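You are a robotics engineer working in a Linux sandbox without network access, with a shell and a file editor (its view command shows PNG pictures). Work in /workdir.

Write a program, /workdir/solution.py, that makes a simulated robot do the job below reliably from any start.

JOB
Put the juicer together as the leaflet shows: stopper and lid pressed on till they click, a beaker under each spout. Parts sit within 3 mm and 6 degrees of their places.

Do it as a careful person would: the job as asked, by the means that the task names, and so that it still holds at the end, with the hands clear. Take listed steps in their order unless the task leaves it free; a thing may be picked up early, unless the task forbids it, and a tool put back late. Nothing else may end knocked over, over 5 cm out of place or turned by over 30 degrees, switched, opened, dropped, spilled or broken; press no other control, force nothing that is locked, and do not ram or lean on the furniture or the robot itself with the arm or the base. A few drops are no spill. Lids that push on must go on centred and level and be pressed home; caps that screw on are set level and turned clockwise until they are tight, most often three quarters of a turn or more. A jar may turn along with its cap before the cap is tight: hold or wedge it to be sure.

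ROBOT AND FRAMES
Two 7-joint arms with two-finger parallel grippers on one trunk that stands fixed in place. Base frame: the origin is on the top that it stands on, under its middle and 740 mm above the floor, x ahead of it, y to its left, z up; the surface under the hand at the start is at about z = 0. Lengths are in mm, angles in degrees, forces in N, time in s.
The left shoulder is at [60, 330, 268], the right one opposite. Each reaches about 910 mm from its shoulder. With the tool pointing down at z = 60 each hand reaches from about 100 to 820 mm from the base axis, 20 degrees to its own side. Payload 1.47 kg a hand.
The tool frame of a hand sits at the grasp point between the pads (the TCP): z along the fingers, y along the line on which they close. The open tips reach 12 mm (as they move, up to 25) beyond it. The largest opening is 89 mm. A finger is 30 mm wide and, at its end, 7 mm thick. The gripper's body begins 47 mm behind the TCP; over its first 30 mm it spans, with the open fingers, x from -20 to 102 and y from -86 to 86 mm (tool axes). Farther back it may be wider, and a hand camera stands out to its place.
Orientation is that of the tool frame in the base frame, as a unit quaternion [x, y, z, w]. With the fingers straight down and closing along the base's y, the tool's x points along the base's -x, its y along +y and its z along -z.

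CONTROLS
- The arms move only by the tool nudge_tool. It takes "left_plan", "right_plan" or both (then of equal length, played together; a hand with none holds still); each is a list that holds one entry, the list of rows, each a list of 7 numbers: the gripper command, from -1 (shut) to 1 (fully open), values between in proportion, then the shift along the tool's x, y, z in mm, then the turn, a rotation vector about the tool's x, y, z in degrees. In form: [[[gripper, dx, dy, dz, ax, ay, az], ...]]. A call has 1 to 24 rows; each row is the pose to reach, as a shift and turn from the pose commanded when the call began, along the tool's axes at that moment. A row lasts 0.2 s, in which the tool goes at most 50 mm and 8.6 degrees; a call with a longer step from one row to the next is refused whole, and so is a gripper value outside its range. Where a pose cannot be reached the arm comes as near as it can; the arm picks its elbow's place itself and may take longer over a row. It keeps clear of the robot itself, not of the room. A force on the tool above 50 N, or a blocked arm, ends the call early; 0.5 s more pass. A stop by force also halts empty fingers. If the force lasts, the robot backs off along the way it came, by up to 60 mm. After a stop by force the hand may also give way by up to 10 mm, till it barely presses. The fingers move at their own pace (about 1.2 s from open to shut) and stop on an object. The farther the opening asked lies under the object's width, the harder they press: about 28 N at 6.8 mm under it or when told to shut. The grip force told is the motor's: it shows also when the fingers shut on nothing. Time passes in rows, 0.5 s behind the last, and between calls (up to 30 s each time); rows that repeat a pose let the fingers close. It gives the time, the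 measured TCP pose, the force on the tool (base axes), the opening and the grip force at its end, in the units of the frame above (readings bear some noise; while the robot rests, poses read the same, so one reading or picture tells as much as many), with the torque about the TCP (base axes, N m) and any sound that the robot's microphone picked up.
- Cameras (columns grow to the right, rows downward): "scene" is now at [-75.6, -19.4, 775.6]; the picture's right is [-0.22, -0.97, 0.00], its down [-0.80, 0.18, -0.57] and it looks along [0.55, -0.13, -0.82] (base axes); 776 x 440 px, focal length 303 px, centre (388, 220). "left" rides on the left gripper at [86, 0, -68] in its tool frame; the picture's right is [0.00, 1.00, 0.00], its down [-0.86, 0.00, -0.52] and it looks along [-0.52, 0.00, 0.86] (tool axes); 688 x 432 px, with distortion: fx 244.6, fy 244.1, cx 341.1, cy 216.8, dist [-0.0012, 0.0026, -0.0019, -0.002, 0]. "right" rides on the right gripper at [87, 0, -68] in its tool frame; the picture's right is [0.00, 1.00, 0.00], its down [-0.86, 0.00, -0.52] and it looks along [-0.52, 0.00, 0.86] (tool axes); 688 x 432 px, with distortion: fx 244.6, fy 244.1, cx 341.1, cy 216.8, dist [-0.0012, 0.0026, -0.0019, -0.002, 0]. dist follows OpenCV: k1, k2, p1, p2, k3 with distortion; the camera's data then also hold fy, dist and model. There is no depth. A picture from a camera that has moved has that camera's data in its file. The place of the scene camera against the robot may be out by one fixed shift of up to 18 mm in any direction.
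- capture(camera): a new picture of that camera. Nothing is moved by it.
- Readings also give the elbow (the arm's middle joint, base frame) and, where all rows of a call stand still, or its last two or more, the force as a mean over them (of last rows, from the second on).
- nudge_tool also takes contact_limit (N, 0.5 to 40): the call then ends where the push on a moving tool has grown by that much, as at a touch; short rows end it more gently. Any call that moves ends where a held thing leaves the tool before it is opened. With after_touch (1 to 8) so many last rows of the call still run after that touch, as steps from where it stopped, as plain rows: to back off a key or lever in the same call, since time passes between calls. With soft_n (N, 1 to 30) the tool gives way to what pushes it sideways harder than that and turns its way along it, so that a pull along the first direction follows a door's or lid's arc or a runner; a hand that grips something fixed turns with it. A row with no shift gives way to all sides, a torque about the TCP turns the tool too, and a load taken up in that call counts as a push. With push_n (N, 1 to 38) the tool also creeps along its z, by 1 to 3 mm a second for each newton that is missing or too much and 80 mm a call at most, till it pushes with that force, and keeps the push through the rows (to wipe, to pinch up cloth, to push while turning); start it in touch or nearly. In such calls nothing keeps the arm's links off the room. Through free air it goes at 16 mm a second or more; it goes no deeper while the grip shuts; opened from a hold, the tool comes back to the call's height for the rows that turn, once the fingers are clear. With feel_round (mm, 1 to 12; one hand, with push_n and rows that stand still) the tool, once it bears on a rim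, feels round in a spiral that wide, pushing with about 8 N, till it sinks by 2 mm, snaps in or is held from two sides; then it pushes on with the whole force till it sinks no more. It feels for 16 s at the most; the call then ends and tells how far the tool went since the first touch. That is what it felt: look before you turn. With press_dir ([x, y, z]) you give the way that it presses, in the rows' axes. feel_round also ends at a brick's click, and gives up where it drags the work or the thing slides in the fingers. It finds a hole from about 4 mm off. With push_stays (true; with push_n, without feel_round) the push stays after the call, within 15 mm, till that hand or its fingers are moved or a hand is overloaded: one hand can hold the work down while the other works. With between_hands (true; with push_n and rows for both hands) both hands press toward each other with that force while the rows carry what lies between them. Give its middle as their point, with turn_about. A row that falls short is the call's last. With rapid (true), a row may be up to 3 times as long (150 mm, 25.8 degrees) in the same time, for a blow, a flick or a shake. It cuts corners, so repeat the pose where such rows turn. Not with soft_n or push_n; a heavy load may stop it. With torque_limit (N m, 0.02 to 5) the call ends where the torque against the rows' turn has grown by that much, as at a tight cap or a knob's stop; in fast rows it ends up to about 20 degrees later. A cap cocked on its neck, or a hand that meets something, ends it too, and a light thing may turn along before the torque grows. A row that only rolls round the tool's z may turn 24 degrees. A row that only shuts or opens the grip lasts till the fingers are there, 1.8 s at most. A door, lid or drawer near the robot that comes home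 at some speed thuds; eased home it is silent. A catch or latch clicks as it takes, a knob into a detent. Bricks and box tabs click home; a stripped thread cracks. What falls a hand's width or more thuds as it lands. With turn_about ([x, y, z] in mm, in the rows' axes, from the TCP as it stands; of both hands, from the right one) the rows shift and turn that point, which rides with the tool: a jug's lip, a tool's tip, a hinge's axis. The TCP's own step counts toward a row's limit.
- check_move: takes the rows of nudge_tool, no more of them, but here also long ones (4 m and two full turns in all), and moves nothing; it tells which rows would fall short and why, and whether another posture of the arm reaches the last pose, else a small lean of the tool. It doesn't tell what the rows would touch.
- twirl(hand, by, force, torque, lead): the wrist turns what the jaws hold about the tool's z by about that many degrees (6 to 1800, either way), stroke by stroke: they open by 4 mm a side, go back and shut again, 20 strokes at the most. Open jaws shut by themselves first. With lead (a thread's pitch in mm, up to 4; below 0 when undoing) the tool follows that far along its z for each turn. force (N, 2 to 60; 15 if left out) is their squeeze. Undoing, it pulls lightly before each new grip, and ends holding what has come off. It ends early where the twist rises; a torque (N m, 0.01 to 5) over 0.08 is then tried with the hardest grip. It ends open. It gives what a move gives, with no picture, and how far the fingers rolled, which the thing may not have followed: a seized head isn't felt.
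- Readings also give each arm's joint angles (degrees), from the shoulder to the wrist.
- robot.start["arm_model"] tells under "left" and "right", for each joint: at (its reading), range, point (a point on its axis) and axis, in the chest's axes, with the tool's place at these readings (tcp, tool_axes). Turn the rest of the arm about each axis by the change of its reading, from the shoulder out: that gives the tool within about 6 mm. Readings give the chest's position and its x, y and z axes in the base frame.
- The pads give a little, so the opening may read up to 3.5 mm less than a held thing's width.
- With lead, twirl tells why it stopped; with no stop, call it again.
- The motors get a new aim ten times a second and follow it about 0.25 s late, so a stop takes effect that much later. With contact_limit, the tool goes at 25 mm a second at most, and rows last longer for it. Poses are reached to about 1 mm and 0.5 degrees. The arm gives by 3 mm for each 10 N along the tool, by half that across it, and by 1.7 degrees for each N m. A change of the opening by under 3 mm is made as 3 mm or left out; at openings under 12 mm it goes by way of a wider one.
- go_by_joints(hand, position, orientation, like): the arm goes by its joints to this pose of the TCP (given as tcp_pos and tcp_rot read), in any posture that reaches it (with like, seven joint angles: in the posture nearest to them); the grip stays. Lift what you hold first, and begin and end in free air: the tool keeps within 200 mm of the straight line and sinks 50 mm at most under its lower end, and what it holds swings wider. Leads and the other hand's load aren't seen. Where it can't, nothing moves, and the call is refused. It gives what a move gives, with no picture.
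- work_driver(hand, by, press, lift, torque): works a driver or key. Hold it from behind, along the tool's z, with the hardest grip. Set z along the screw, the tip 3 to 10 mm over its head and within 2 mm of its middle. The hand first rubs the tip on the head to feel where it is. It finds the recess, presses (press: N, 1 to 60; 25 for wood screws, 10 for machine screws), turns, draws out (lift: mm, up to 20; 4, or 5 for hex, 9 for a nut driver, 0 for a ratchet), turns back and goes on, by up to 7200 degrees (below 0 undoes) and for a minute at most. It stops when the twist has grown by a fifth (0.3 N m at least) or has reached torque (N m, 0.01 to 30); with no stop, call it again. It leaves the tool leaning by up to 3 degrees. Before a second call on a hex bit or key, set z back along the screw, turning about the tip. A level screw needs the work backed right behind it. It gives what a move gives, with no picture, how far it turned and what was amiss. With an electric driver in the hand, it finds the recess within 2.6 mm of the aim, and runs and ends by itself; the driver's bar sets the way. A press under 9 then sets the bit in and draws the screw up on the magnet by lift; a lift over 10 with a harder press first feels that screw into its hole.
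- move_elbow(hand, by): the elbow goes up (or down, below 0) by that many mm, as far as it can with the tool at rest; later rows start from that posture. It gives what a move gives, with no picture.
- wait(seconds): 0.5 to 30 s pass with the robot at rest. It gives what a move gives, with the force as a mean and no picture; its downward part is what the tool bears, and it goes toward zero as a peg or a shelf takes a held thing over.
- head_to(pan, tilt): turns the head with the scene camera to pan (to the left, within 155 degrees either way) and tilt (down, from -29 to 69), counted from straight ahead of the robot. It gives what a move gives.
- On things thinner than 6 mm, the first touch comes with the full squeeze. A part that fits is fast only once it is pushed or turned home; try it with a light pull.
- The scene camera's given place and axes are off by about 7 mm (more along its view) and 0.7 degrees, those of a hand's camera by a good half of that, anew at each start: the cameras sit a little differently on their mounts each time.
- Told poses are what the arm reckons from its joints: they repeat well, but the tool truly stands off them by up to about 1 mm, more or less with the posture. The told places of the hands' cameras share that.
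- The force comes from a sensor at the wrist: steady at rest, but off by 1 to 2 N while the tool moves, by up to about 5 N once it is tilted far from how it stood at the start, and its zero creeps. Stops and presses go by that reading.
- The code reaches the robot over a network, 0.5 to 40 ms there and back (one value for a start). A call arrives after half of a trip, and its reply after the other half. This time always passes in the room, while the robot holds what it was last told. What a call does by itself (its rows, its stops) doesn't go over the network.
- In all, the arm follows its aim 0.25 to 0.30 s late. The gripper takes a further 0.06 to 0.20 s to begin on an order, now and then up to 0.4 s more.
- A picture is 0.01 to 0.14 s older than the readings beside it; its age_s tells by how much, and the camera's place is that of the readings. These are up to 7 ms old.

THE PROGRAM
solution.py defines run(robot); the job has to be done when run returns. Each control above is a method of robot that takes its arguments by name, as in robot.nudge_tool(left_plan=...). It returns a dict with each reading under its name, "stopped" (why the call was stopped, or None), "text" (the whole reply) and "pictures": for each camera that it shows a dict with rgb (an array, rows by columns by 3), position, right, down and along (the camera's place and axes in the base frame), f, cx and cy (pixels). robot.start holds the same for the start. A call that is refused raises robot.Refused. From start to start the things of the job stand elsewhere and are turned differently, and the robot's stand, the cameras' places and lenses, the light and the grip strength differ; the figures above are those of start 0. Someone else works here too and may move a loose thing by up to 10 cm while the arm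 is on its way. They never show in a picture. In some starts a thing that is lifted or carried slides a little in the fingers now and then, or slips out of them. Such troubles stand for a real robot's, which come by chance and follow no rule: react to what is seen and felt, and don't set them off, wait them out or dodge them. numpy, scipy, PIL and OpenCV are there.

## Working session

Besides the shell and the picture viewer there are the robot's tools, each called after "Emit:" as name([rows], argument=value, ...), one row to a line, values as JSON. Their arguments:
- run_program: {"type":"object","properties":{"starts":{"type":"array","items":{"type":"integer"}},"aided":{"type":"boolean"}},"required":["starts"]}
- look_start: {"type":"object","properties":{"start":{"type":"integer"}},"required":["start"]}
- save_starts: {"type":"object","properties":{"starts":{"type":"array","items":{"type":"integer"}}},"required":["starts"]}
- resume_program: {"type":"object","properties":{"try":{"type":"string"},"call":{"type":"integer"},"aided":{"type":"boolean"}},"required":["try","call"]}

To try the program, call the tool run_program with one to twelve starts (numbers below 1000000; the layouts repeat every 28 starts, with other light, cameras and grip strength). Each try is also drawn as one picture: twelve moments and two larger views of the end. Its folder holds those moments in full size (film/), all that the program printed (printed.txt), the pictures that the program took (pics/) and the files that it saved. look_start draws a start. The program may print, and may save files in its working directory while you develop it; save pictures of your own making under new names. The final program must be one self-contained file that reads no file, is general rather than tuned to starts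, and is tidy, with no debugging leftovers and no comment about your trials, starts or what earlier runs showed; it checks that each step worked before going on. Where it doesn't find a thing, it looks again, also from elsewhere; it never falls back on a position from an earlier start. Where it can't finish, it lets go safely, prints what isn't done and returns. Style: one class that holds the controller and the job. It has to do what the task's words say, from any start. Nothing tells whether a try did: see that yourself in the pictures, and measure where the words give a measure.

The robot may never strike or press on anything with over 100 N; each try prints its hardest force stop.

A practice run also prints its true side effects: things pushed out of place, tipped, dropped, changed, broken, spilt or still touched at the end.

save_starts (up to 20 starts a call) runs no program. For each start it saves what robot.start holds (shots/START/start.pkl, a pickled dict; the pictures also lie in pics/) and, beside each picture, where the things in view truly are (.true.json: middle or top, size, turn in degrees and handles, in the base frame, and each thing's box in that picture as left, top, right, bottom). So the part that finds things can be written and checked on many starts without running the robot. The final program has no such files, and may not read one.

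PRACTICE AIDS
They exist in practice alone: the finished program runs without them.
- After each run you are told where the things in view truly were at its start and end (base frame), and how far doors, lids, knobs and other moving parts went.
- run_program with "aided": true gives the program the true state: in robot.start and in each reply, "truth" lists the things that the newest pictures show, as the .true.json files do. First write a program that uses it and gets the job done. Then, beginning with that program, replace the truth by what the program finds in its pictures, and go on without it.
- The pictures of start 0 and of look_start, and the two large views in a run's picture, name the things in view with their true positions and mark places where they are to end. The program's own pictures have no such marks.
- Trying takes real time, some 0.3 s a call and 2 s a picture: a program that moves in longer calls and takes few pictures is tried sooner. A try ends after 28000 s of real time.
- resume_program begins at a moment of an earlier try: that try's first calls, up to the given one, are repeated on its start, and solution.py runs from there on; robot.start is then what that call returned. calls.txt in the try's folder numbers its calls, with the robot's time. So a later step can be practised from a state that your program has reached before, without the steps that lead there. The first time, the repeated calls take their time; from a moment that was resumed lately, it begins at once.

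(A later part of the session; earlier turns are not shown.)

```bash
cd /workdir; sed -n 1,480p src/d_job.py
```

```text
# ---------------------------------------------------------------- the job

def tightness(room, least, ample):
    """A cost for little room."""
    return 10 * np.maximum(1 - room / ample, 0) ** 2 + UNFIT * (room < least)


def apart(one, other):
    """The level distance between the middles of two things."""
    return norm((middle(one.kind, one.pose) - middle(other.kind, other.pose))[:2])


def overlap(one, other):
    """Whether two things on the table are too near each other for both to be there."""
    return apart(one, other) < 0.8 * (MARKS[one.kind][1] + MARKS[other.kind][1])


def stands_free(thing, others):
    """Whether a thing that was spotted stands in none of some others. The stopper may stand in its holder."""
    points = carry(thing.pose, part_points(thing.kind))
    return not any(distance(points, other.kind, other.pose).min() < -8
                   or (other.kind in GRIPS and on_table(other.kind, other.pose) and overlap(thing, other))
                   for other in others if other.kind != 'holder')


def period(part):
    """The steps in which a part may be turned about its axis when it is set down. Any will do after a fall."""
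    return PERIOD.get(part.kind, 15) if part.grip is GRIPS[part.kind] else 15


def doubt(part):
    return STANDING if on_table(part.kind, part.pose) else SEATED


def seat(goal):
    return goal.support.pose @ pose(goal.offset)


def parting(goal):
    """Where a part is when the fingers let it go at a goal."""
    return raised(seat(goal), goal.drop)


def table_goal(frame, drop=0):
    """A stop on the table, on the way to a part's place."""
    return Record(support=body(frame, KNOWN), offset=(0, 0, 0), rise=PICK_RISE, drop=drop, final=False)


def assembled(base, before):
    """The juicer on a base at some pose, as it will stand before a kind of part is put in."""
    built = {'base': body(base, KNOWN, 'base')}
    for kind, support, offset, _ in STEPS[:[step[0] for step in STEPS].index(before)]:
        built[kind] = body(built[support].pose @ pose(offset), KNOWN, kind)
    return list(built.values())


def choose(candidates, wanted, least):
    """The best fitting candidates that are wanted and do not stand in one another."""
    chosen = []
    for thing in sorted(candidates, key=lambda thing: -thing.fit):
        if (thing.fit > least and [other.kind for other in chosen].count(thing.kind) < wanted.count(thing.kind)
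                and not any(overlap(thing, other) for other in chosen)):
            chosen.append(thing)
    return chosen


def best_grasp(part, taking, setting):
    """The least cost of taking a part and setting it down with one grasp, and which hand and grasp that is."""
    setting = setting.reshape(len(HANDS), -1, len(HEADINGS))
    setting = np.min([np.roll(setting, turn // 15, -1) for turn in range(0, 360, period(part))], 0)
    cost = taking + setting.reshape(taking.shape)
    side, index = np.unravel_index(cost.argmin(), cost.shape)
    return Record(cost=cost.min(), hand=list(HANDS)[side], grip=part.grip, index=index)


class JuicerJob:
    """Drives the robot and keeps what is known about the parts. A step that fails raises RuntimeError."""

    def __init__(self, robot):
        self.robot = robot
        self.reading = robot.start
        self.arms = {hand: read_arm(robot.start, hand) for hand in HANDS}
        self.aim = {hand: self.tool(hand) for hand in HANDS}
        self.opening = dict.fromkeys(HANDS, WIDE)
        self.hand = 'right'                     # the hand that moved last
        self.parked = set()
        self.trail = []                         # poses by which that hand came into a tight place
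        self.barred = {hand: [] for hand in HANDS}      # poses at which something has gone wrong
        self.mounts = {hand: body(pose(), MOUNT) for hand in HANDS}
        self.table = {}                         # the table's colour in each camera
        self.tours = 0
        self.fixtures = [body(upright(), KNOWN, 'post')]
        self.fixtures += [body(arm.foot, KNOWN, 'column') for arm in self.arms.values()]
        self.heights = None                     # how high things may stand on the table
        self.room = None                        # the distance from all of them that are no parts
        self.walls = np.full(2, np.inf)         # the x of the wall ahead and the y of that to the left
        self.leaflets = []
        self.base = None
        self.loose = []                         # parts that are not yet in their places
        self.placed = {}                        # those that are, by their step
        self.part = self.goal = None            # what is being worked on
        self.held = None
        self.slack = 0                          # by how much the usual distances are cut, where nothing else will do
        self.origins = {}                       # where a thing stood before it was first pushed
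        self.handled = False                    # whether a part was moved since this was last cleared

    # ------------------------------------------------------------ readings and plain moves

    def call(self, control, **arguments):
        self.reading = getattr(self.robot, control)(**arguments)
        sound = str(self.reading.get('heard'))
        if self.part and self.part.kind in SNAP_TRAVEL and ('snap' in sound or 'click' in sound):
            self.part.clicked = True
        D.call(self, control, arguments)  #D
        return self.reading

    def tool(self, hand):
        return pose(self.reading[hand + '_tcp_pos'],
                    Rotation.from_quat(self.reading[hand + '_tcp_rot']).as_rotvec(degrees=True))

    def joints(self, hand):
        return np.array(self.reading[hand + '_joint angles'], float)

    def gap(self, hand):
        return self.reading[hand + '_finger_gap']

    def force(self, hand):
        return np.array(self.reading[hand + '_contact_force'])

    def nudge(self, hand, moves, **limits):
        rows = [[2 * self.opening[hand] / WIDE - 1, *map(float, move)] for move in moves]
        return self.call('nudge_tool', **{hand + '_plan': [rows]}, **limits)

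    def grip(self, hand, opening):
        if opening != self.opening[hand]:
            self.opening[hand] = opening
            self.nudge(hand, np.zeros((1, 6)))

    def glide(self, hand, target, step=25, touch=None):
        """Goes straight to a pose, in rows of some mm. Gives False if a touch or anything else kept it from there."""
        while True:
            move = twist(inverse(self.aim[hand]) @ target)
            count = int(np.ceil(max(norm(move[:3]) / step, norm(move[3:]) / 5, 1)))
            moves = np.outer(np.arange(1, min(count, 24) + 1) / count, move)
            if self.nudge(hand, moves, **({'contact_limit': touch} if touch else {}))['stopped']:
                self.aim[hand] = self.tool(hand)
                return False
            self.aim[hand] = self.aim[hand] @ pose(moves[-1, :3], moves[-1, 3:])
            D.landed(self, hand)  #D
            if norm((self.tool(hand) - self.aim[hand])[:2, 3]) > 4 and norm(self.force(hand)) < 5:
                self.aim[hand] = self.tool(hand)
                return False
            if count <= 24:
                return True

    def feel_along(self, hand, targets, step=5, touch=6):
        """Goes through some poses till something is touched, and remembers the way back."""
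        for target in targets:
            self.trail.append(self.aim[hand])
            if not self.glide(hand, target, step, touch):
                return False
        return True

    def back_out(self):
        while self.trail:
            self.glide(self.hand, self.trail.pop(), 12)

    def leave(self, hand, tool, way):
        """Goes from a grip to where the hand hovers. Gives whether it got there."""
        self.trail.clear()
        return all(self.glide(hand, pose(way[i]) @ tool, *pace) for i, *pace in ((1, 6), (3, 5, 12), (5, 25)))

    def swing(self, hand, target, joints):
        """Goes to a pose by the joints."""
        self.call('go_by_joints', hand=hand, position=target[:3, 3].tolist(), like=joints.tolist(),
                  orientation=Rotation.from_matrix(target[:3, :3]).as_quat().tolist())
        self.aim[hand] = target
        D.landed(self, hand, joints)  #D
        if self.reading['stopped'] or norm(self.tool(hand)[:3, 3] - target[:3, 3]) > 5:
            self.aim[hand] = self.tool(hand)
            raise RuntimeError(f'the {hand} arm did not get there: {self.reading["stopped"]}')

    # ------------------------------------------------------------ room and routes

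    def things(self):
        """All that stands about and is known by its shape."""
        things = [self.base, *self.placed.values(), *self.loose, *self.leaflets]
        return without(things, None, self.held and self.held.part)

    def holders(self):
        return [thing for thing in self.loose if thing.kind == 'holder']

    def clutter_distance(self, points):
        if self.room is None:
            return points[..., 2] - CLUTTER_TOP + 50
        cells = (points - [GROUND[0].start, GROUND[1].start, 0]) / 10
        return ndimage.map_coordinates(self.room, np.moveaxis(cells, -1, 0), order=1, mode='nearest')

    def wall_distance(self, points):
        return np.minimum(self.walls[0] - points[..., 0], self.walls[1] - points[..., 1])

    def clearances(self, points, radii, things, ample):
        """For each of several clouds of points or spheres: how far it keeps from each of the things near by."""
        far = ample + np.max(radii)
        low, high = points.min((0, 1)) - far, points.max((0, 1)) + far
        for thing in things:
            outside = carry(thing.pose, part_points(thing.kind))
            if (low < outside.max(0)).all() and (outside.min(0) < high).all():
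                yield (distance(points, thing.kind, thing.pose, far) - radii).min(1)

    def crowding(self, points, radii, things, least, ample):
        """A cost for how near each comes to things and clutter."""
        return (2 * tightness((self.clutter_distance(points) - radii).min(1), -8, 32)
                + sum(tightness(room, least, ample) for room in self.clearances(points, radii, things, ample)))

    def hemming(self, hand, points, radii):
        """The same for the table, the walls and the robot itself, from which the arm keeps its own distances."""
        own, other, far = self.arms[hand], self.arms[OTHER[hand]], 75 + np.max(radii)
        rooms = [points[..., 2] - 2, self.wall_distance(points) - 4, norm(points - own.points[1]) - 106]
        rooms += [distance(points, kind, frame, far) - kept
                  for kind, frame, kept in (('post', pose(), 6), ('column', own.foot, 8), ('column', other.foot, 20))]
        low, high = points.min((0, 1)) - far, points.max((0, 1)) + far
        rooms += [norm(points - centre) - radius - 50 for centre, radius in zip(other.waiting, LINK_RADII)
                  if (low - radius < centre).all() and (centre < high + radius).all()]
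        return tightness((np.min(rooms, 0) - radii).min(1), 0, 20)

    def rate(self, hand, paths, shell, things, margin=0):
        """The cost of each of several short paths of the tool, with points that ride on it."""
        arm, count, ends = self.arms[hand], len(paths), paths[:, [0, -1]]
        joints, miss = solve(arm, ends.reshape(-1, 4, 4))
        cost = strain(arm, joints, miss).reshape(count, 2).sum(1)
        joints = joints.reshape(count, 2, 7)
        cost += UNFIT * (abs(joints[:, 0] - joints[:, 1]).max(1) > 70)
        for tool in self.barred[hand]:
            unlike = abs((ends - tool) * (60, 60, 60, 1)).max((2, 3)).min(1)
            cost += 15 * (unlike < 25) + 4 * (unlike < 125)
        fit = cost < UNFIT
        if fit.any():
            spheres, radii = link_spheres(arm, joints[fit].reshape(-1, 7)), LINK_RADII + margin
            cost[fit] += (self.crowding(spheres[:, SWINGING], radii[SWINGING], things, 6, 30)
                          + self.hemming(hand, spheres[:, LOWER_ARM], radii[LOWER_ARM])).reshape(-1, 2).max(1)
        for some in in_lots(np.flatnonzero(cost < UNFIT), 24):
            points = carry(paths[some], shell).reshape(len(some), -1, 3)
            cost[some] += self.crowding(points, margin, things, 1, 12)
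            cost[some] += self.hemming(hand, points + (0, 0, margin), margin)
        return cost

    def either_hand(self, paths, shell, things, margin=0):
        """The same for both hands; the one at work is preferred."""
        return np.array([self.rate(hand, paths, shell, things, margin) + 3 * (hand != self.hand) for hand in HANDS])

    def leg(self, hand, start, end, shell):
        """A stretch that is straight in the joints: its postures and poses, the room at each, and its cost."""
        arm, length = self.arms[hand], norm((end - start) * JOINT_LEVERS)
        joints = np.linspace(start, end, int(length / 12) + 2)
        tools, spheres, rooms = forward(arm, joints)[0], link_spheres(arm, joints), []
        for points, radii in ((carry(tools, shell), 0), (spheres[:, SWINGING], LINK_RADII[SWINGING])):
            bounds = np.minimum(self.clutter_distance(points) + 12, self.wall_distance(points))
            rooms += [(bounds - radii).min(1), (points[..., 2] - radii).min(1) / 2.5,
                      *self.clearances(points, radii, self.things(), 60)]
        hemming = sum(np.minimum(self.hemming(hand, *cloud), 30)
                      for cloud in ((carry(tools, shell), 0), (spheres[:, LOWER_ARM], LINK_RADII[LOWER_ARM])))
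        blocked = any(room.min() < min(3, room[0] - 1, room[-1] - 1) for room in rooms)
        room = np.min(rooms, 0)
        cost = (tightness(room, -np.inf, 60) + hemming + 0.3).mean() * length / 100
        return Record(joints=joints, tools=tools, room=room, cost=np.inf if blocked else cost)

    def plan_route(self, hand, target):
        """The legs of a roomy way to a pose: up and away from the start, across, and in to the target."""
        arm, shell = self.arms[hand], hand_points(self.gap(hand), spacing=25)
        if self.held and self.held.hand == hand:
            shell = np.vstack([shell, carry(self.held.place, part_points(self.held.part.kind))])
        start, (end,) = self.joints(hand), solve(arm, target[None])[0]
        outs = [self.leg(hand, start, via, shell) for via in [start, *postures_round(arm, self.tool(hand))]]
        ins = [self.leg(hand, via, end, shell) for via in [end, *postures_round(arm, target)]]

        def promise(pair):
            first, last = pair
            return (first.cost + last.cost + 0.003 * norm((last.joints[0] - first.joints[-1]) * JOINT_LEVERS)
                    + tightness(np.array([first.room[-1], last.room[0]]), 3, 60).sum())

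        best, least = None, np.inf
        for number, (first, last) in enumerate(sorted(product(outs, ins), key=promise)):
            if first.cost + last.cost < least - 1 and (number < 25 or not best):
                across = self.leg(hand, first.joints[-1], last.joints[0], shell)
                cost = first.cost + across.cost + last.cost + 20 * (min(first.room[-1], last.room[0]) < ROOMY)
                if cost < least:
                    best, least = (first, across, last), cost
        D.route(hand, least, best)  #D
        if not best:
            raise RuntimeError(f'the {hand} hand has no free way there')
        legs = [leg for leg in best if leg is best[1] or np.ptp(leg.joints, axis=0).any()]
        legs[-1].tools[-1] = target
        return legs

    def follow(self, hand, leg):
        """Goes along a leg: by the joints if it is roomy and the arm agrees, else feeling its way."""
        last, done = len(leg.joints) - 1, 0
        if leg.room.min() > ROOMY:
            with suppress(self.robot.Refused):
                for stop in np.linspace(0, last, int(np.ptp(leg.joints[:, 0]) // 65) + 2).astype(int)[1:]:
                    self.swing(hand, leg.tools[stop], leg.joints[stop])
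                    done = stop
        for tool in leg.tools[last:done:-4][::-1]:
            D.log('feeling', tool[:3, 3], leg.room.min().round(1))  #D
            self.glide(hand, tool, 5, touch=8)
            if self.reading['stopped'] or norm(self.tool(hand)[:3, 3] - tool[:3, 3]) > 12:
                raise RuntimeError(f'the {hand} hand is held up on its way')

    def route(self, hand, target):
        """Takes a hand through free air to a pose."""
        self.hand = hand
        self.parked.discard(hand)
        self.trail.clear()
        self.barred[hand].append(target)
        for leg in self.plan_route(hand, target):
            self.follow(hand, leg)
        self.barred[hand].pop()

    def park(self, hand):
        if hand not in self.parked:
            self.route(hand, self.arms[hand].parking)
            self.parked.add(hand)

    def travel(self, hand, target, opening):
        """Takes a hand to a pose and an opening, with the other arm out of the way."""
        self.park(OTHER[hand])
        self.grip(hand, min(opening, self.opening[hand]))
        self.route(hand, target)
        self.grip(hand, opening)

    # ------------------------------------------------------------ looking

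    def look(self, hand):
        reply = self.robot.capture(camera=hand)
        picture = develop(reply['pictures'][hand], hand, self.tool(hand), self.gap(hand), self.mounts[hand])
        if hand in self.table:
            picture.colours = colour_maps(picture.image, self.table[hand])
        D.look(self, picture, reply)  #D
        return picture

    def view(self, hand, tool):
        """A picture from a pose, in a list; none if the hand cannot get there."""
        try:
            self.travel(hand, tool, WIDE)
        except RuntimeError as trouble:
            print(f'A view is left out: {trouble}')
            return []
        return [self.look(hand)]

    def tour(self):
        """Pictures of the whole table from both hands, each time from other places."""
        pictures, shift = [], self.tours % 3
        self.tours += 1
        for hand, side in HANDS.items():
            own = []
            for x, y, heading in SURVEY:
                own += self.view(hand, tool_pose((x - 40 * shift, side * (y - 45 * shift), 400), side * heading))
            if hand not in self.table:
                set_true(own)
                self.table[hand] = table_colour(own)
                for picture in own:
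                    picture.colours = colour_maps(picture.image, self.table[hand])
            pictures += own
        return pictures

    def survey(self):
        """Finds all parts that are still wanted, trues the cameras on them and maps what else stands about."""
        pictures = self.tour()
        wanted = [step[0] for step in STEPS if step not in self.placed] + ['base'] * (not self.placed)
        fixed = [self.base, *self.placed.values()] if self.placed else []
        candidates = [size_up(pictures, kind, x, y, fixed) for kind in dict.fromkeys(wanted)
                      for x, y in spot(pictures, kind, (-60, 740, -1150, 800), 2 + 2 * wanted.count(kind))]
        candidates = [thing for thing in candidates if stands_free(thing, fixed + self.fixtures)]
        clear = choose(candidates, wanted, 0.55)
        settle(clear, clear + fixed, True)
        for thing in without(candidates, *clear):
            settle([thing], fixed, False)
        clear = choose(candidates, wanted, 0.55)
        for kind in dict.fromkeys(wanted):
            if [thing.kind for thing in clear].count(kind) < wanted.count(kind):
                candidates += self.fallen(pictures, kind, clear + fixed)
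        found = choose(candidates, wanted, 0.38)
        for thing in found:
            thing.views = []
        self.loose = [thing for thing in found if thing.kind != 'base']
        self.base = next((thing for thing in found + fixed if thing.kind == 'base'), None)
        self.leaflets = find_leaflets(pictures)
        if self.base:
            self.loose += self.holder_near(pictures)
        self.map_clutter(pictures)
        D.surveyed(self, candidates)  #D

    def holder_near(self, pictures):
        """The stopper's holder, in a list, if it stands near the place of a beaker."""
        candidates = [size_up_holder(pictures, place, self.things()) for x, y in beaker_places(self.base.pose)[:, :2, 3]
                      for place in spot(pictures, 'holder', (x - 140, x + 140, y - 140, y + 140), 3)
                      if all(distance(np.array([(*place, 8)]), thing.kind, thing.pose) > 8 for thing in self.things())]
        D.recognised(self, Record(kind='holder'), candidates)  #D
        return choose(candidates, ['holder'], 0.6)

    def map_clutter(self, pictures):
        self.heights = np.full(np.mgrid[GROUND].shape[1:], float(CLUTTER_TOP))
        for picture in pictures:
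            carve(self.heights, picture)
        self.walls = [np.mgrid[GROUND[axis]][(self.heights == 0).sum(1 - axis) >= 10].max(initial=least) + 5
                      for axis, least in enumerate((500, 850))]
        self.heights[footprints(self.things() + self.fixtures, 20)] = 0
        self.room = clutter_room(self.heights)

    def views_of(self, thing, count):
        """Pictures of where a thing is thought to be, from well above it and from headings far apart."""
        centre, headings = middle(thing.kind, thing.pose), np.tile(HEADINGS, 2)
        heights = np.repeat([max(centre[2] + 150, 250), 360], len(HEADINGS))
        views = upright(*centre[:2], heights) @ tool_pose((0, 0, 0), headings) @ upright(x=50)
        cost = self.either_hand(views[:, None], hand_points(WIDE), self.things()) + heights / 40
        points, others = carry(thing.pose, part_points(thing.kind)), without(self.things(), thing)
        for number, eye in enumerate(carry(views, CAMERA)[:, 0]):
            cost[:, number] += 30 * np.mean(screened(points, eye, others))
        pictures = []
        while len(pictures) < count and cost.min() < UNFIT:
            side, best = np.unravel_index(cost.argmin(), cost.shape)
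            cost += 30 * np.maximum(1 - abs(wrap(headings - headings[best])) / 120, 0)
            cost[1 - side] += 5
            pictures += self.view(list(HANDS)[side], views[best])
        return pictures

    def track(self, picture, thing, spread, roam):
        """Fits a thing anew within some mm of where it was. Gives whether it is there; None if it cannot be seen."""
        before, others = thing.pose, self.things() + ([self.held.part] if self.held else [])
        stand(thing, before, spread)
        put(thing, best_shift([picture], thing, others, roam)[0])
        turn_by_tab([picture], thing)
        if thing.kind == 'cage' and not has_fallen(thing):
            yaws, fit = turn_fits(picture, thing, others)
            stand(thing, thing.pose @ upright(yaw=wrap(yaws[fit.argmax()], 180)), spread)
        refine([(picture, thing)], others)
        (fit,), weight = agreement(picture, thing, others, thing.pose[None])
        D.tracked(self, picture, thing, before, fit, weight)  #D
        alone = thing is not self.base and on_table(thing.kind, before)
        if fit < (0.3 if alone else SHOWS) or weight < (90 if thing is self.base else 30):
            put(thing, before)
            return None if weight < (300 if thing is self.base else 30) else False
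        return True

    def see_juicer(self, picture):
        """Measures the juicer as a whole, which may have been moved. Gives whether it shows."""
        base, before = self.base, self.base.pose
        seen = self.track(picture, base, BUILT if base.riders else KNOWN, 3)
        if seen is False:
            seen = hunt([picture], base, self.things(), before, MOVED, pose()) > SHOWS + 0.1
            D.log('juicer hunted', seen, twist(inverse(before) @ base.pose))  #D
            if not seen:
                put(base, before)
        return seen

    def learn_held(self, part, hand, place, pinch):
        """Measures a part that was just gripped, and keeps how it looks in the fingers."""
        picture, others, seen = self.look(hand), without(self.things(), part), body(pose(), GRIPPED, part.kind)
        believe(seen, picture.tool @ place, GRIPPED, pinch)
        turn_by_tab([picture], seen)
        blur = 1.5 if part.kind == 'pusher' else 1      # its edges are rounded
        refine([(picture, seen)], others, (3 * blur, 2 * blur, 1.5 * blur))
        seen.edges = edges_as_seen(picture, seen, others, 2.5 * blur)
        self.held = Record(part=part, hand=hand, place=inverse(picture.tool) @ seen.pose, pinch=pinch, seen=seen)
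        D.held(self, picture, picture.tool @ place, 'first', fit_of([picture], seen, others))  #D

    def see_held(self, picture):
        """Measures how the held part sits in the fingers, which may have changed."""
        held, seen, expected = self.held, self.held.seen, picture.tool @ self.held.place
        believe(seen, expected, GRIPPED, held.pinch)
        refine([(picture, seen)])
        best, best_fit = seen.pose, fit_of([picture], seen, [])
        D.held(self, picture, expected, 'steady', best_fit)  #D
        for spread in (SLID, SWUNG):
            if best_fit < 0.7:
                fit = hunt([picture], seen, [], expected, spread, held.pinch)
                D.held(self, picture, expected, 'SLID' if fit > best_fit + 0.06 else 'slid', fit)  #D
                if fit > best_fit + 0.06:
```

```bash
cd /workdir; sed -n 481,830p src/d_job.py
```

```text
                    best, best_fit = seen.pose, fit
        put(held.part, best)
        held.place = inverse(picture.tool) @ best

    def fallen(self, pictures, kind, others, hints=()):
        """Candidates for a part that has fallen over, at some places or wherever one may be, or askew on its seat."""
        candidates = []
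        if self.heights is not None and kind in LYING:
            places = [place for place in strays(pictures, kind, self.heights, others + self.fixtures)
                      if self.wall_distance(place) > MARKS[kind][1]]
            candidates += [size_up_lying(pictures, kind, place, others) for place in [*hints, *places[:4]]]
            candidates = [thing for thing in candidates if stands_free(thing, others + self.fixtures)]
        if self.part and self.part.kind == kind and not on_table(kind, seat(self.goal)):
            frame = seat(self.goal)
            frame = frame @ upright(yaw=(yaw_of(self.part.pose) - yaw_of(frame)) * (PERIOD.get(kind) != 360))
            thing = body(frame, SEATED, kind)
            thing.fit = hunt(pictures, thing, others, frame, ASKEW, level_axes(frame, middle(kind, frame)))
            if middle(kind, thing.pose)[2] > middle(kind, frame)[2] - 3:
                candidates.append(thing)
        return candidates

    def recognise(self, pictures, part, least):
        """Looks for a part round where it was, standing or fallen. Gives whether it shows."""
        (x, y, _), others = middle(part.kind, part.pose), without(self.things(), part)
        candidates = [size_up(pictures, part.kind, *place, others)
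                      for place in [(x, y), *spot(pictures, part.kind, (x - 250, x + 250, y - 250, y + 250), 4)]]
        candidates = [thing for thing in candidates if stands_free(thing, others + self.fixtures)]
        for thing in candidates:
            settle([thing], others, False)
        hints = [thing.pose[:2, 3] for thing in choose(candidates, [part.kind], 0.3)]
        if hints or len(pictures) > 1:
            candidates += self.fallen(pictures, part.kind, others, hints)
        D.recognised(self, part, candidates)  #D
        found = choose(candidates, [part.kind], least)
        if found:
            put(part, found[0].pose)
        return bool(found)

    def find_again(self, part, picture=None):
        """Finds a part that is not where it was: in the picture at hand, from above, or on the whole table."""
        if not (picture and self.recognise([picture], part, 0.55)):
            if not self.recognise(self.views_of(part, 3), part, SHOWS):
                self.survey()

    # ------------------------------------------------------------ choosing a grasp

    def rate_ways(self, hand, part, frames, places, pinches, rise, opening):
        """For a part at some poses and sitting so in the tool: costs, and the best ways with and without it."""
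        grip, others = part.grip, without(self.things(), part)
        shell, tools = hand_points(opening, tip_reach(grip.width)), frames @ inverse(places)
        stacked = not on_table(part.kind, frames[0])
        margin = 3 * (opening == grip.leave and not stacked) - self.slack
        ways = ways_out(tools, frames @ pinches, grip.depth, rise)[:1 if stacked else 2 if len(grip.radii) > 1 else 4]

        def rubbing(chosen, paths):
            points = carry(inverse(frames[chosen, None]) @ paths, shell)
            return tightness(distance(points, part.kind, pose(), 5).min((1, 2), initial=5), 1 - 2 * self.slack, 5)

        still = self.rate(hand, tools[:, None], shell, others, margin)
        still[still < UNFIT] += rubbing(still < UNFIT, tools[still < UNFIT, None])
        loaded, empty = np.tile(still + UNFIT, (2, len(ways), 1))
        for number, way in enumerate(ways):
            chosen = (still < UNFIT) & (np.maximum(loaded.min(0), empty.min(0)) > still + 3 + number)
            if chosen.any():
                paths = pose(way[chosen]) @ tools[chosen, None]
                cost = self.rate(hand, paths, shell, others, margin) + number
                empty[number, chosen] = cost + rubbing(chosen, paths)
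                if not stacked:
                    shifts = pose(np.hstack(np.linspace(way[chosen, :-1], way[chosen, 1:], 4)[1:]))
                    load = carry(shifts @ frames[chosen, None], part_points(part.kind)).reshape(len(cost), -1, 3)
                    cost += np.minimum(self.crowding(load, 0, others + self.fixtures, -1, 10), 60)
                    cost += sum(UNFIT * (room < -3) for room in self.clearances(load, 0, self.base.riders, 10))
                loaded[number, chosen] = cost
        each = np.arange(len(tools))
        return np.maximum(loaded.min(0), empty.min(0)), ways[loaded.argmin(0), each], ways[empty.argmin(0), each]

    def grasp_costs(self, part, frame, rise, opening):
        """The cost of each of a part's grasps at a pose, by hand."""
        options = grasps(part)
        frames = np.tile(frame, (len(options.tools), 1, 1))
        return np.array([self.rate_ways(hand, part, frames, inverse(options.tools), options.pinches, rise, opening)[0]
                         for hand in HANDS]) + options.costs

    def setting_costs(self, part, goal):
        return self.grasp_costs(part, parting(goal), goal.rise, part.grip.leave)

    def taking_costs(self, part, frame):
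        cost = self.grasp_costs(part, frame, self.pick_rise(part.kind, frame), part.grip.come)
        return cost + [[2 * (hand != self.hand)] for hand in HANDS]

    def pick_rise(self, kind, frame):
        return PICK_RISE if on_table(kind, frame) else self.goal.rise

    def free_spots(self, part, near, count=5, spacing=70):
        """Stops on the bare table, the roomiest and nearest to a place first."""
        grid = np.mgrid[160:560:20, -700:500:20, 20:21].reshape(3, -1).T.astype(float)
        room = np.min([distance(grid, thing.kind, thing.pose, 200)
                       for thing in without(self.things(), part) + self.fixtures] + [self.clutter_distance(grid)], 0)
        room -= norm(part_points(part.kind)[:, :2]).max()
        merit = np.where(room > 12, np.minimum(room, 70) - 0.2 * norm(grid[:, :2] - near), -np.inf)
        spots = []
        while len(spots) < count and np.isfinite(merit.max()):
            spots.append(grid[merit.argmax(), :2])
            merit[norm(grid[:, :2] - spots[-1]) < spacing] = -np.inf
        yaws = range(0, PERIOD.get(part.kind, 90), 90)
        return [table_goal(upright(*place, 0, yaw)) for place in spots for yaw in yaws]

    def plan_rescue(self, part, goal):
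        """The grasp that stands up a part that has fallen over, or lays it where that can be done; and its goal."""
        rest, setting = next(lying_poses(part.kind)), {}
        standing = [stop for stop in self.free_spots(part, MIDDLE, 8, 120) if yaw_of(seat(stop)) == 0]
        lying = [table_goal(seat(stop) @ upright(yaw=yaw) @ rest, LAID_DOWN.get(part.kind, 0))
                 for stop in standing for yaw in range(0, 360, 45)]

        def choices(frame, ends):
            """The best grasp from a pose to each of some ends, the cheapest first."""
            options = []
            for part.grip in FALLEN_GRIPS[part.kind]:
                taking = self.taking_costs(part, frame)
                for end in ends if taking.min() < UNFIT else ():
                    key = id(part.grip), id(end)
                    if key not in setting:
                        setting[key] = self.setting_costs(part, end) + 10 * end.final
                    options.append((best_grasp(part, taking, setting[key]), end))
            return sorted(options + [(Record(cost=np.inf), None)], key=lambda option: option[0].cost)

        best = choices(part.pose, [goal] + standing)[0]
        D.log('rescue', part.kind, 'direct', best[0].cost)  #D
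        for grasp, stop in choices(part.pose, lying) if best[0].cost > 45 else ():
            if grasp.cost + 10 < min(best[0].cost, UNFIT):
                grasp.cost = max(grasp.cost, choices(seat(stop), [goal] + standing)[0][0].cost) + 10
                best = min(best, (grasp, stop), key=lambda option: option[0].cost)
        D.log('  ->', best[0].cost, best[1] and (best[0].hand, best[0].grip.at, twist(seat(best[1]))))  #D
        return best

    def plan(self, part, goal):
        """The grasp that brings a part to its goal, or to a stop from where that can be done; and which of them."""
        part.grip = GRIPS[part.kind]
        taking, setting = self.taking_costs(part, part.pose), self.setting_costs(part, goal)
        D.log('plan', part.kind, 'taking', taking.min(1), 'setting', setting.min(1))  #D
        if part.kind == 'beaker' and goal.final and setting.min() > 12:
            starts = [(push.cost + 10, stop, self.setting_costs(part, stop)) for push, stop in self.push_starts(part)]
            D.log('  push starts', [(round(c), round(s.min())) for c, _, s in starts])  #D
            _, goal, setting = min([(0, goal, setting)] + starts, key=lambda entry: entry[0] + entry[2].min())
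        best, enough = best_grasp(part, taking, setting), taking.min() + setting.min() + 30
        for stop in self.free_spots(part, MIDDLE) if max(taking.min(), setting.min()) < UNFIT else ():
            if best.cost < enough:
                break
            there = self.setting_costs(part, stop)
            first = best_grasp(part, taking, there)
            first.cost = max(first.cost, best_grasp(part, there, setting).cost) + 15
            D.log('  stop', seat(stop)[:2, 3], first.cost)  #D
            if first.cost < best.cost:
                best, goal = first, stop
        D.log('  ->', best.hand, round(best.cost, 1), 'lean', grasps(part).leans[best.index], goal.final)  #D
        return best, goal

    def best_push(self, kind, starts, ends, tools, others, margin=0, how=None):
        """The cheapest of some pushes, each given by a thing's poses before and after and the tool's pose after."""
        how = how or PUSHES[kind]
        shell, back = hand_points(how.opening), (starts - ends)[:, :3, 3]
        back *= 1 + 14 / norm(back)[:, None]
        out = -tools[:, :3, 2] if how is RAKING else np.array([0, 0, 1])
        paths = pose(np.stack([0 * back, back / 2, back, back + 40 * out, back + 80 * out], 1)) @ tools[:, None]
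        cost = self.either_hand(paths, shell, others, margin) + norm(back) / 20
        for frames, poses, least in ((ends, paths[:, :1], -4), (starts, paths[:, 2:], 4)):
            points = carry(inverse(frames[:, None]) @ poses, shell)
            cost += UNFIT * (distance(points, kind, pose(), 10).min((1, 2)) < least)
        swept = carry(np.linspace(starts, ends, 4, axis=1)[:, 1:], part_points(kind)).reshape(len(tools), -1, 3)
        cost += self.crowding(swept, 0, others + self.fixtures, 0, 8)
        side, best = np.unravel_index(cost.argmin(), cost.shape)
        return Record(cost=cost.min(), hand=list(HANDS)[side], path=paths[best], how=how, end=ends[best])

    def plan_push(self, part, place):
        """The way to push a beaker from a place to its goal. The fingers centre it if it stands a little aside."""
        way = (seat(self.goal)[:3, 3] - place)[:2]
        turns = np.array([turn for turn in range(-45, 46, 15) if norm(way) * abs(np.sin(np.radians(turn))) < 2.5])
        options = pushes('beaker', seat(self.goal), np.degrees(np.arctan2(way[1], way[0])) + turns, norm(way) + 0.1)
        return self.best_push('beaker', *options, without(self.things(), part))

    def plan_shove(self, holder):
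        """The way to push the stopper's holder off the beakers' places with the shut fingers; None if it is off."""
        beakers = carry(beaker_places(self.base.pose), circle(26, 8, count=72)).reshape(-1, 3)
        if distance(beakers, 'holder', holder.pose).min() > 3:
            return None
        options, origin = [], self.origins.get('holder', holder.pose)[:3, 3]
        for start in holder.pose @ upright(yaw=np.arange(0, 360, 90)):
            clear = [end for end in start @ upright(x=np.arange(SHOVE - 4, 0, -2))
                     if distance(beakers, 'holder', end).min() > 4 and norm(end[:3, 3] - origin) < SHOVE]
            for end in clear[-4:][:1]:
                for (heading, behind), lean in product(((0, 15), (90, 8), (180, 15), (270, 8)), range(-30, 31, 15)):
                    tool = tool_pose((-22.5 - behind, 0, 6 + abs(lean) / 4), heading, lean) @ upright(z=-tip_reach(0))
                    options.append((start, end, end @ tool))
        return options and self.best_push('holder', *np.swapaxes(options, 0, 1), without(self.things(), holder))

    def plan_rake(self, part):
        """The way to push a part with the shut fingers to where it can be taken, or toward that; None if none."""
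        centre, points = middle(part.kind, part.pose), carry(part.pose, part_points(part.kind))
        heading, lean = (table.ravel() for table in np.meshgrid(HEADINGS, np.arange(-60, 76, 15)))
        tips = tool_pose((0, 0, 0), heading, lean) @ upright(z=-tip_reach(0))
        tips = raised(tips, np.maximum(min(centre[2], 25) - 5, 5 + abs(lean) / 4))
        starts, options = np.tile(part.pose, (len(tips), 1, 1)), []
        for way, length in product(circle(1, 0, count=18), (30, 70)):
            tools = upright(*(centre + way * (length - 14 - ((centre - points) @ way).max()))[:2]) @ tips
            push = self.best_push(part.kind, starts, pose(way * length) @ starts, tools, without(self.things(), part),
                                  how=RAKING)
            if push.cost < UNFIT:
                outward = norm((centre + way * length)[:2] - MIDDLE) - norm(centre[:2] - MIDDLE)
                options.append((push.cost + outward / 3 + min(self.access(part, self.loose, push.end), UNFIT), push))
        D.log('rake', part.kind, [(round(c), round(p.cost), p.hand, (p.end - part.pose)[:2, 3]) for c, p in options])  #D
        return min(options, key=lambda option: option[0], default=(np.inf, None))[1]

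    def beaker_trouble(self, base):
        """With the base at some pose: the cost of pushing in the harder beaker, once the juicer is built."""
        others = assembled(base, 'beaker') + self.leaflets + self.holders()
        return max(self.best_push('beaker', *pushes('beaker', place, HEADINGS, 45), others, 2).cost
                   for place in beaker_places(base))

    def plan_shift(self):
        """The way to push the bare base to where both beakers can be brought in; None if that is not needed."""
        base, options, now = self.base, [], self.beaker_trouble(self.base.pose)
        origin = upright(*self.origins.get('base', base.pose)[:2, 3], 0, yaw_of(base.pose))
        for turn, length in product(range(0, 360, 10), (25, SHOVE)) if now > 18 else ():
            way = (origin @ upright(yaw=turn) @ upright(x=length) - base.pose)[:3, 3]
            end, heading = pose(way) @ base.pose, np.degrees(np.arctan2(way[1], way[0]))
            starts, ends, tools = pushes('base', end, [heading], norm(way) + 0.1)
            tools = end @ upright(y=RIB * (abs(wrap(heading + 90 - yaw_of(end))) < 5)) @ inverse(end) @ tools
            push = self.best_push('base', starts, ends, tools, without(self.things(), base))
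            if push.cost < UNFIT:
                options.append((push.cost / 3 + self.beaker_trouble(end), push))
        D.log('shift', round(now), [(round(c), (p.end - base.pose)[:2, 3]) for c, p in options])  #D
        cost, push = min(options, key=lambda option: option[0], default=(np.inf, None))
        return push if cost < min(now - 8, UNFIT) else None

    def push_starts(self, part):
        """The best few stops from which a beaker can be pushed to its goal, each with that push."""
        places = np.vstack([circle(length, 0, *seat(self.goal)[:2, 3], 24) for length in (25, 45, 70, 110)])
        room = np.min([distance(places + (0, 0, 50), thing.kind, thing.pose)
                       for thing in without(self.things(), part) + self.fixtures], 0)
        starts = [(self.plan_push(part, place), table_goal(pose(place))) for place in places[room > 36]]
        return sorted((start for start in starts if start[0].cost < UNFIT), key=lambda start: start[0].cost)[:8]

    # ------------------------------------------------------------ taking and setting down

    def fail(self, tool, trouble):
        """Ends a step, and keeps the hand at work from poses like this one where it can."""
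        self.barred[self.hand].append(tool)
        raise RuntimeError(trouble)

    def holds(self):
        """Whether the part is still in the fingers, which are first given time to shut if they are under way."""
        hand, width = self.held.hand, self.held.part.grip.width
        if 0.6 * width < self.gap(hand) < width - 2:
            self.nudge(hand, np.zeros((5, 6)))
        return self.gap(hand) > 0.6 * width

    def check_hold(self):
        if not self.holds():
            raise RuntimeError(f'the {self.held.part.kind} slipped out of the fingers')

    def still_there(self, part, planned):
        """Looks at a part that the hand is coming for. If it is not where it was, backs out and finds it."""
        picture = self.look(self.hand)
        seen = self.track(picture, part, doubt(part), 6)
        moved = twist(inverse(planned) @ part.pose)
        if seen is not False and norm(moved[:3]) < 8 and norm(moved[3:]) < 8:
            return True
        self.back_out()
        if not seen:
            self.find_again(part, picture)
        return False

    def take(self, part, hand, index):
        """Takes a part with a grasp. Gives False if it does not stand where the grasp was chosen."""
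        grip, planned, options = part.grip, part.pose, grasps(part)
        grasp, pinch = options.tools[index], options.pinches[index]
        _, (way_out,), (way_in,) = self.rate_ways(hand, part, planned[None], inverse(grasp)[None], pinch[None],
                                                  self.pick_rise(part.kind, planned), grip.come)
        self.travel(hand, pose(way_in[5]) @ planned @ grasp, grip.come)
        for stage in ((5, 3), (3, 1, 0)):
            if not self.still_there(part, planned):
                return False
            if not self.feel_along(hand, pose(way_in[list(stage)]) @ part.pose @ grasp):
                self.fail(planned @ grasp, f'the fingers met something on their way to the {part.kind}')
        self.grip(hand, 0)
        if abs(self.gap(hand) - grip.width) > max(3.5, 0.1 * grip.width):
            self.grip(hand, min(max(grip.come, self.gap(hand) + 10), WIDE))
            self.fail(planned @ grasp, f'the fingers did not close on the {part.kind}')
        self.learn_held(part, hand, inverse(grasp), pinch)
        part.pressed = False
        if not self.leave(hand, self.aim[hand], way_out):
            self.fail(planned @ grasp, f'the {part.kind} did not come away')
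        return True

    def holding_at(self, goal, turn):
        """The tool's pose with the held part at a goal, turned so about its axis."""
        swing = SWINGS.get(self.held.part.kind, 0) * goal.final * self.held.pinch[:2, 3]
        return parting(goal) @ upright(yaw=turn) @ upright(*-swing) @ inverse(self.held.place)

    def carry_over(self, goal):
        """Brings the held part over a goal. Gives its turn there, the way in and the way out."""
        hand, part = self.held.hand, self.held.part
        turns = np.arange(0, 360, period(part))
        places, pinches = (np.tile(frame, (len(turns), 1, 1)) for frame in (self.held.place, self.held.pinch))
        for self.slack in SLACKS:
            cost, ways_in, ways_back = self.rate_ways(hand, part, parting(goal) @ upright(yaw=turns), places,
                                                      pinches, goal.rise, part.grip.leave)
            best = cost.argmin()
            D.log('carry', part.kind, round(cost.min(), 1), 'turn', turns[best], ways_in[best, 3], ways_back[best, 3])  #D
            if cost[best] < UNFIT:
                self.travel(hand, pose(ways_in[best, 5]) @ self.holding_at(goal, turns[best]), 0)
                return turns[best], ways_in[best], ways_back[best]
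        raise RuntimeError(f'the {part.kind} cannot be set down there as it sits in the fingers')

    def line_up(self, goal):
        """Looks at the held part and its goal, and moves till the one hovers right over the other."""
        hand, chosen = self.held.hand, None
        for _ in range(8):
            picture = self.look(hand)
            self.check_hold()
            self.see_held(picture)
            if chosen:
                if goal.final and self.see_juicer(picture) and goal.support is not self.base:
                    self.track(picture, goal.support, RIDING, 1)
                target = pose(chosen[1][5]) @ self.holding_at(goal, chosen[0])
                change = twist(inverse(self.aim[hand]) @ target)
                if norm(change[:3]) < 15 and norm(change[3:]) < 8:
                    if self.glide(hand, target) and norm(change[:3]) < 4 and norm(change[3:]) < 2.5:
                        return chosen
                    continue
            chosen = self.carry_over(goal)
        raise RuntimeError(f'the {self.held.part.kind} does not come to rest over its place')

    def lower(self, goal, home, way):
        """Lowers the held part along a way till it rests, and presses a stopper in. Gives whether it is home."""
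        hand, part = self.held.hand, self.held.part
        proud = SNAP_TRAVEL.get(part.kind, 0) * goal.final
        way = way - seat(goal)[:3, 1] * DODGE * (part.kind == 'lid' and goal.final)
        if (self.feel_along(hand, pose([*way, (0, 0, proud + 6)]) @ home)
                and self.feel_along(hand, [home], 1.5, 4) and not goal.drop):
            self.feel_along(hand, [raised(home, -6)], 1.5, 4)
        self.check_hold()
        short = self.tool(hand)[:3, 3] - home[:3, 3]
        D.log('set', part.kind, 'short', short, self.reading[hand + '_contact_force'])  #D
        if norm(short[:2]) > 4 or not -4.5 < short[2] < proud + 5.5:
            return part.clicked
        if part.kind == 'stopper' and goal.final:
            self.press(hand, part, 30)
            return part.clicked or -5 < self.tool(hand)[2, 3] - home[2, 3] < 3
        return True
```

```bash
cd /workdir; sed -n 831,1130p src/d_job.py
```

```text
    def set_down(self, goal):
        """Brings the held part to a goal, feels it go home, and lets go. If it catches, it is tried a little aside."""
        hand, part, tries, felt = self.held.hand, self.held.part, list(TRIES), np.zeros(2)
        while tries:
            aside = tries.pop(np.argmax(tries @ felt))
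            turn, way_in, way_out = self.line_up(goal)
            home = pose((*aside, 0)) @ self.holding_at(goal, turn)
            if self.lower(goal, home, way_in[[5, 3] if any(aside) else [3]]):
                break
            caught = self.force(hand)
            self.back_out()
            felt += (caught - self.force(hand))[:2]
        else:
            self.fail(home, f'the {part.kind} does not go into its place')
        self.grip(hand, part.grip.leave)
        self.held = None
        put(part, seat(goal) @ upright(yaw=turn))
        self.leave(hand, self.aim[hand], way_out)

    def press(self, hand, part, most):
        """Pushes down in small steps till a part clicks or the force has grown by so much, and eases off."""
        rest, start = self.force(hand)[2], self.aim[hand]
        for depth in np.arange(2, 40, 2):
            if part.clicked or self.force(hand)[2] - rest > most or self.tool(hand)[2, 3] < start[2, 3] - 12:
                break
            self.glide(hand, raised(start, -depth))
            D.log('  press', self.tool(hand)[2, 3].round(1), round(self.force(hand)[2] - rest, 1))  #D
        self.glide(hand, raised(start, self.tool(hand)[2, 3] - start[2, 3]), 6)

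    def press_on(self, part):
        """Presses a part home with the finger tips, in its middle."""
        opening, top, headings = PRESSES[part.kind]
        tools = part.pose @ tool_pose((0, 0, top + tip_reach(opening)), headings)
        paths = raised(tools[:, None], np.linspace(3, 75, 4))
        cost = self.either_hand(paths, hand_points(opening), self.things())
        side, best = np.unravel_index(cost.argmin(), cost.shape)
        if cost.min() >= UNFIT:
            raise RuntimeError(f'no hand reaches the {part.kind} to press it')
        self.travel(list(HANDS)[side], paths[best, -1], opening)
        part.pressed = True
        if self.feel_along(self.hand, [raised(tools[best], 8)]):
            self.glide(self.hand, raised(tools[best], -5), 1.5, touch=4)
            D.log('press_on', round(self.tool(self.hand)[2, 3] - tools[best, 2, 3], 1))  #D
            self.press(self.hand, part, 36)
        self.back_out()

    def push(self, part, push):
        """Pushes a thing as planned. Gives False if it or the juicer does not stand where it was."""
        before, planned = self.base.pose, part.pose
        self.travel(push.hand, push.path[-1], push.how.opening)
        self.see_juicer(self.look(push.hand))
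        if norm(carry(self.base.pose @ inverse(before), push.end[None, :3, 3])[0] - push.end[:3, 3]) > 6:
            return False
        if not self.still_there(part, planned):
            return False
        put(self.base, before)
        self.origins.setdefault(part.kind, planned)
        hand, force, way = push.hand, push.how.force, (push.path[0] - push.path[2])[:3, 3]
        end = raised(push.path[0], CLIMB * norm(way) * (part is self.base))
        done = self.feel_along(hand, push.path[[4, 2]]) and self.feel_along(hand, [end], 3, force)
        if done and part is self.base:                  # the arm gives way under that load
            behind = (self.aim[hand] - self.tool(hand))[:3, 3] @ way / (way @ way)
            self.glide(hand, pose(way * behind) @ end, 3, force / 2)
            D.log('pushed', self.force(hand), (self.tool(hand) - self.aim[hand])[:3, 3])  #D
        put(part, push.end if done else planned)
        self.back_out()
        if not done and part is not self.base:
            self.fail(push.path[0], f'the hand met something while pushing the {part.kind}')
        return True

    def push_in(self, part, push):
        """Pushes a beaker most of the way, measures it, and pushes on in the same way by what is left."""
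        way = (push.end - part.pose)[:3, 3]
        short = pose(-way * min(0.5, 12 / norm(way)))
        push.path[0], push.end = short @ push.path[0], short @ push.end
        if not (self.push(part, push) and self.measure(part, self.views_of(part, 2))):
            return False
        left = (seat(self.goal) - part.pose)[:3, 3] * (1, 1, 0)
        if left @ way < norm(way) or norm((part.pose - push.end)[:2, 3]) > 6:
            return True
        push.path[0], push.end = pose(left) @ push.path[0], seat(self.goal)
        return self.push(part, push)

    def recover(self):
        """After a failed step: backs out, sets down what is still held, and finds the part again."""
        self.back_out()
        for stop in self.free_spots(self.held.part, self.tool(self.hand)[:2, 3]) if self.held else ():
            if self.held and self.holds():
                try:
                    self.set_down(stop)
                except RuntimeError:
                    self.back_out()
        if self.held:
            self.let_go()
        if any(part is self.part for part in self.loose):
            self.find_again(self.part)

    def let_go(self):
        """Opens the fingers where the hand is, after lowering what they hold till it stands on something."""
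        hand, part = self.held.hand, self.held.part
        if self.holds():
            self.feel_along(hand, [raised(self.aim[hand], -self.aim[hand][2, 3])])
        self.grip(hand, min(self.gap(hand) + 14, WIDE))
        frame = self.tool(hand) @ self.held.place
        self.held = None
        put(part, upright(*middle(part.kind, frame)[:2], 0, yaw_of(frame)))
        self.back_out()

    # ------------------------------------------------------------ the steps

    def begin(self, step):
        """Sets a step's goal, and its part: the loose one of that kind that is nearest."""
        kind, support, offset, rise = step
        while not (self.base and any(part.kind == kind for part in self.loose)):
            if self.tours >= 6:
                raise RuntimeError(f'the {kind if self.base else "base"} is not to be seen')
            self.survey()
        support = next(thing for thing in self.things() if thing.kind == support)
        self.goal = Record(support=support, offset=offset, rise=rise, drop=LET_DOWN.get(kind, 0), final=True)
        self.part = min((part for part in self.loose if part.kind == kind),
                        key=lambda part: norm(part.pose[:2, 3] - seat(self.goal)[:2, 3]))
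        return self.part

    def is_home(self, part, limit):
        error = inverse(seat(self.goal)) @ part.pose
        turn = wrap(yaw_of(error)) * (PERIOD.get(part.kind) == 360)
        return norm(error[:2, 3]) < limit and abs(error[2, 3]) < limit + 0.5 and tilt_of(error) < 4 and abs(turn) < 5

    def measure(self, part, pictures):
        """Measures how a part that was let go stands to the juicer. Gives whether the pictures show that."""
        standing, places = on_table(part.kind, part.pose), []
        for picture in pictures:
            if (self.see_juicer(picture) or not standing) and self.track(picture, part, doubt(part), 5):
                places.append(inverse(self.base.pose) @ part.pose)
        if places:
            places[-1][:3, 3] = np.mean([place[:3, 3] for place in places], 0)
            put(part, self.base.pose @ places[-1])
        D.measured(self, part, places)  #D
        return bool(places)

    def bring(self, part):
        """Brings a part to its goal or nearer to it. Gives whether it should now be there."""
        self.handled, left = True, (seat(self.goal) - part.pose)[:3, 3]
        near = part.kind == 'beaker' and norm(left) < 120 and tilt_of(part.pose) < 5
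        if near:
            push = self.plan_push(part, part.pose[:3, 3])
            D.log('push', push.hand, round(push.cost, 1), left[:2])  #D
            if push.cost < UNFIT:
                return self.push_in(part, push)
        for self.slack in SLACKS[:2]:
            grasp, goal = (self.plan_rescue if has_fallen(part) else self.plan)(part, self.goal)
            if grasp.cost < UNFIT:
                break
        else:
            if self.goal.final and (self.unblock(part) or self.rake(part)):
                return False
            raise RuntimeError(f'no hand can bring the {part.kind} to its place')
        part.grip = grasp.grip
        if not self.take(part, grasp.hand, grasp.index):
            return False
        if near and goal.final and norm(left) < 6:      # a small shift is truest from where the hand found it
            goal = table_goal(upright(*part.pose[:2, 3] + left[:2]))
        self.set_down(goal)
        if has_fallen(part):
            self.find_again(part)
            return False
        return goal.final or part.kind == 'beaker'

    def access(self, part, loose, frame=None):
        """The least cost of taking a part in any way, if the loose things were these and it had that pose."""
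        kept, self.loose, costs = self.loose, loose, []
        for part.grip in grips_for(part):
            costs.append(self.taking_costs(part, part.pose if frame is None else frame).min())
        self.loose = kept
        return min(costs)

    def built_in(self, part):
        """Whether the juicer, as it will stand when a part is wanted, leaves a hand much less room for it."""
        built = assembled(self.base.pose, part.kind)[1:]
        later = [thing for thing in self.loose if all(thing.kind != other.kind for other in built)] + built
        return self.access(part, self.loose) < min(self.access(part, later) - 25, UNFIT)

    def put_aside(self, parts):
        """Takes the first of some parts to a free spot. Gives whether there was one."""
        for part in parts:
            for stop in self.free_spots(part, MIDDLE):
                D.log('put aside', part.kind)  #D
                self.part, self.goal = part, stop
                self.bring(part)
                return True
        return False

    def unblock(self, part):
        """Takes away a part that keeps the hands from another. Gives whether there was one."""
        others = [other for other in without(self.loose, part, *self.holders()) if apart(other, part) < 250]
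        return self.access(part, self.loose) >= UNFIT and self.put_aside(
            other for other in others if self.access(part, without(self.loose, other)) < UNFIT)

    def rake(self, part):
        """Pushes a part out of a corner in which the hands cannot deal with it. Gives whether there was a way."""
        cornered = has_fallen(part) or (on_table(part.kind, part.pose) and self.access(part, self.loose) >= UNFIT)
        push = cornered and self.plan_rake(part)
        if push and self.push(part, push):
            self.find_again(part)
        return bool(push)

    def make_room(self):
        """Moves the holder or the base if a beaker would have no room, or a part that the juicer would box in.

        Gives whether anything was to be moved.
        """
        for holder in self.holders():
            push = self.plan_shove(holder)
            if push and push.cost < UNFIT:
                self.part, self.goal = holder, table_goal(push.end)
                self.push(holder, push)
                return True
        push = self.tours < 3 and self.plan_shift()
        if push:
            if self.push(self.base, push):
                self.survey()
            return True
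        return self.put_aside(part for part in without(self.loose, self.part, *self.holders())
                              if apart(part, self.base) < 450 and self.built_in(part))

    def attempt(self, step, number):
        """One go at a step. Gives whether the part is then in its place."""
        part, self.slack = self.begin(step), 0
        if number < 6 and not self.placed and self.make_room():
            return False
        limit = min(0.1 * number, 1) + (1.5 if part.kind == 'beaker' else 2.5)
        if not part.clicked and (part.pressed or not self.is_home(part, limit)):
            if (number and self.unblock(part)) or not self.bring(part):
                return False
        if not (part.clicked or (part.kind != 'beaker' and self.measure(part, [self.look(self.hand)]))
                or self.measure(part, self.views_of(part, 2))):
            self.find_again(part)
            return False
        for _ in range(2):
            if part.kind in SNAP_TRAVEL and not part.clicked and self.is_home(part, limit + 2.5):
                self.press_on(part)
        if not (part.clicked if part.kind in SNAP_TRAVEL else self.is_home(part, limit)):
            return False
        self.loose = without(self.loose, part)
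        self.placed[step] = part
        if part.kind != 'beaker':
            put(part, upright(*seat(self.goal)[:3, 3], yaw_of(part.pose)))
            self.base.riders.append(part)
        return True

    def do_step(self, step):
        """Tries a step till it is done. Gives whether it is."""
        troubled = False
        for number in range(20):
            try:
                if troubled:
                    self.recover()
                troubled = False
                if self.attempt(step, number):
                    D.stage(self, step[0])  #D
                    return True
            except RuntimeError as trouble:
                print(f'{step[0]}: {trouble}')
                D.trouble(self, trouble)  #D
                troubled = True
        return False

    def check_beakers(self):
        """Looks at the beakers in turn, till one is still in its place after the other was last moved."""
        for step in STEPS[-2:] * 3:
            self.loose.append(self.placed.pop(step))
            put(self.loose[-1], self.base.pose @ pose(step[2]))
            self.handled = False
            if not (self.do_step(step) and self.handled):
                break

    def run(self):
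        """Does the steps in their order and leaves the hands clear."""
        if all(self.do_step(step) for step in STEPS):
            self.check_beakers()
        done = len(self.placed) == len(STEPS)
        print('The juicer is put together.' if done else
              'Not done: ' + ', '.join(step[0] for step in STEPS if step not in self.placed))
        try:
            self.back_out()
            if self.held:
                self.recover()
            for hand in (self.hand, OTHER[self.hand]):
                self.park(hand)
        except RuntimeError as trouble:
            print(f'The hands are not parked: {trouble}')


def run(robot):
    JuicerJob(robot).run()
```

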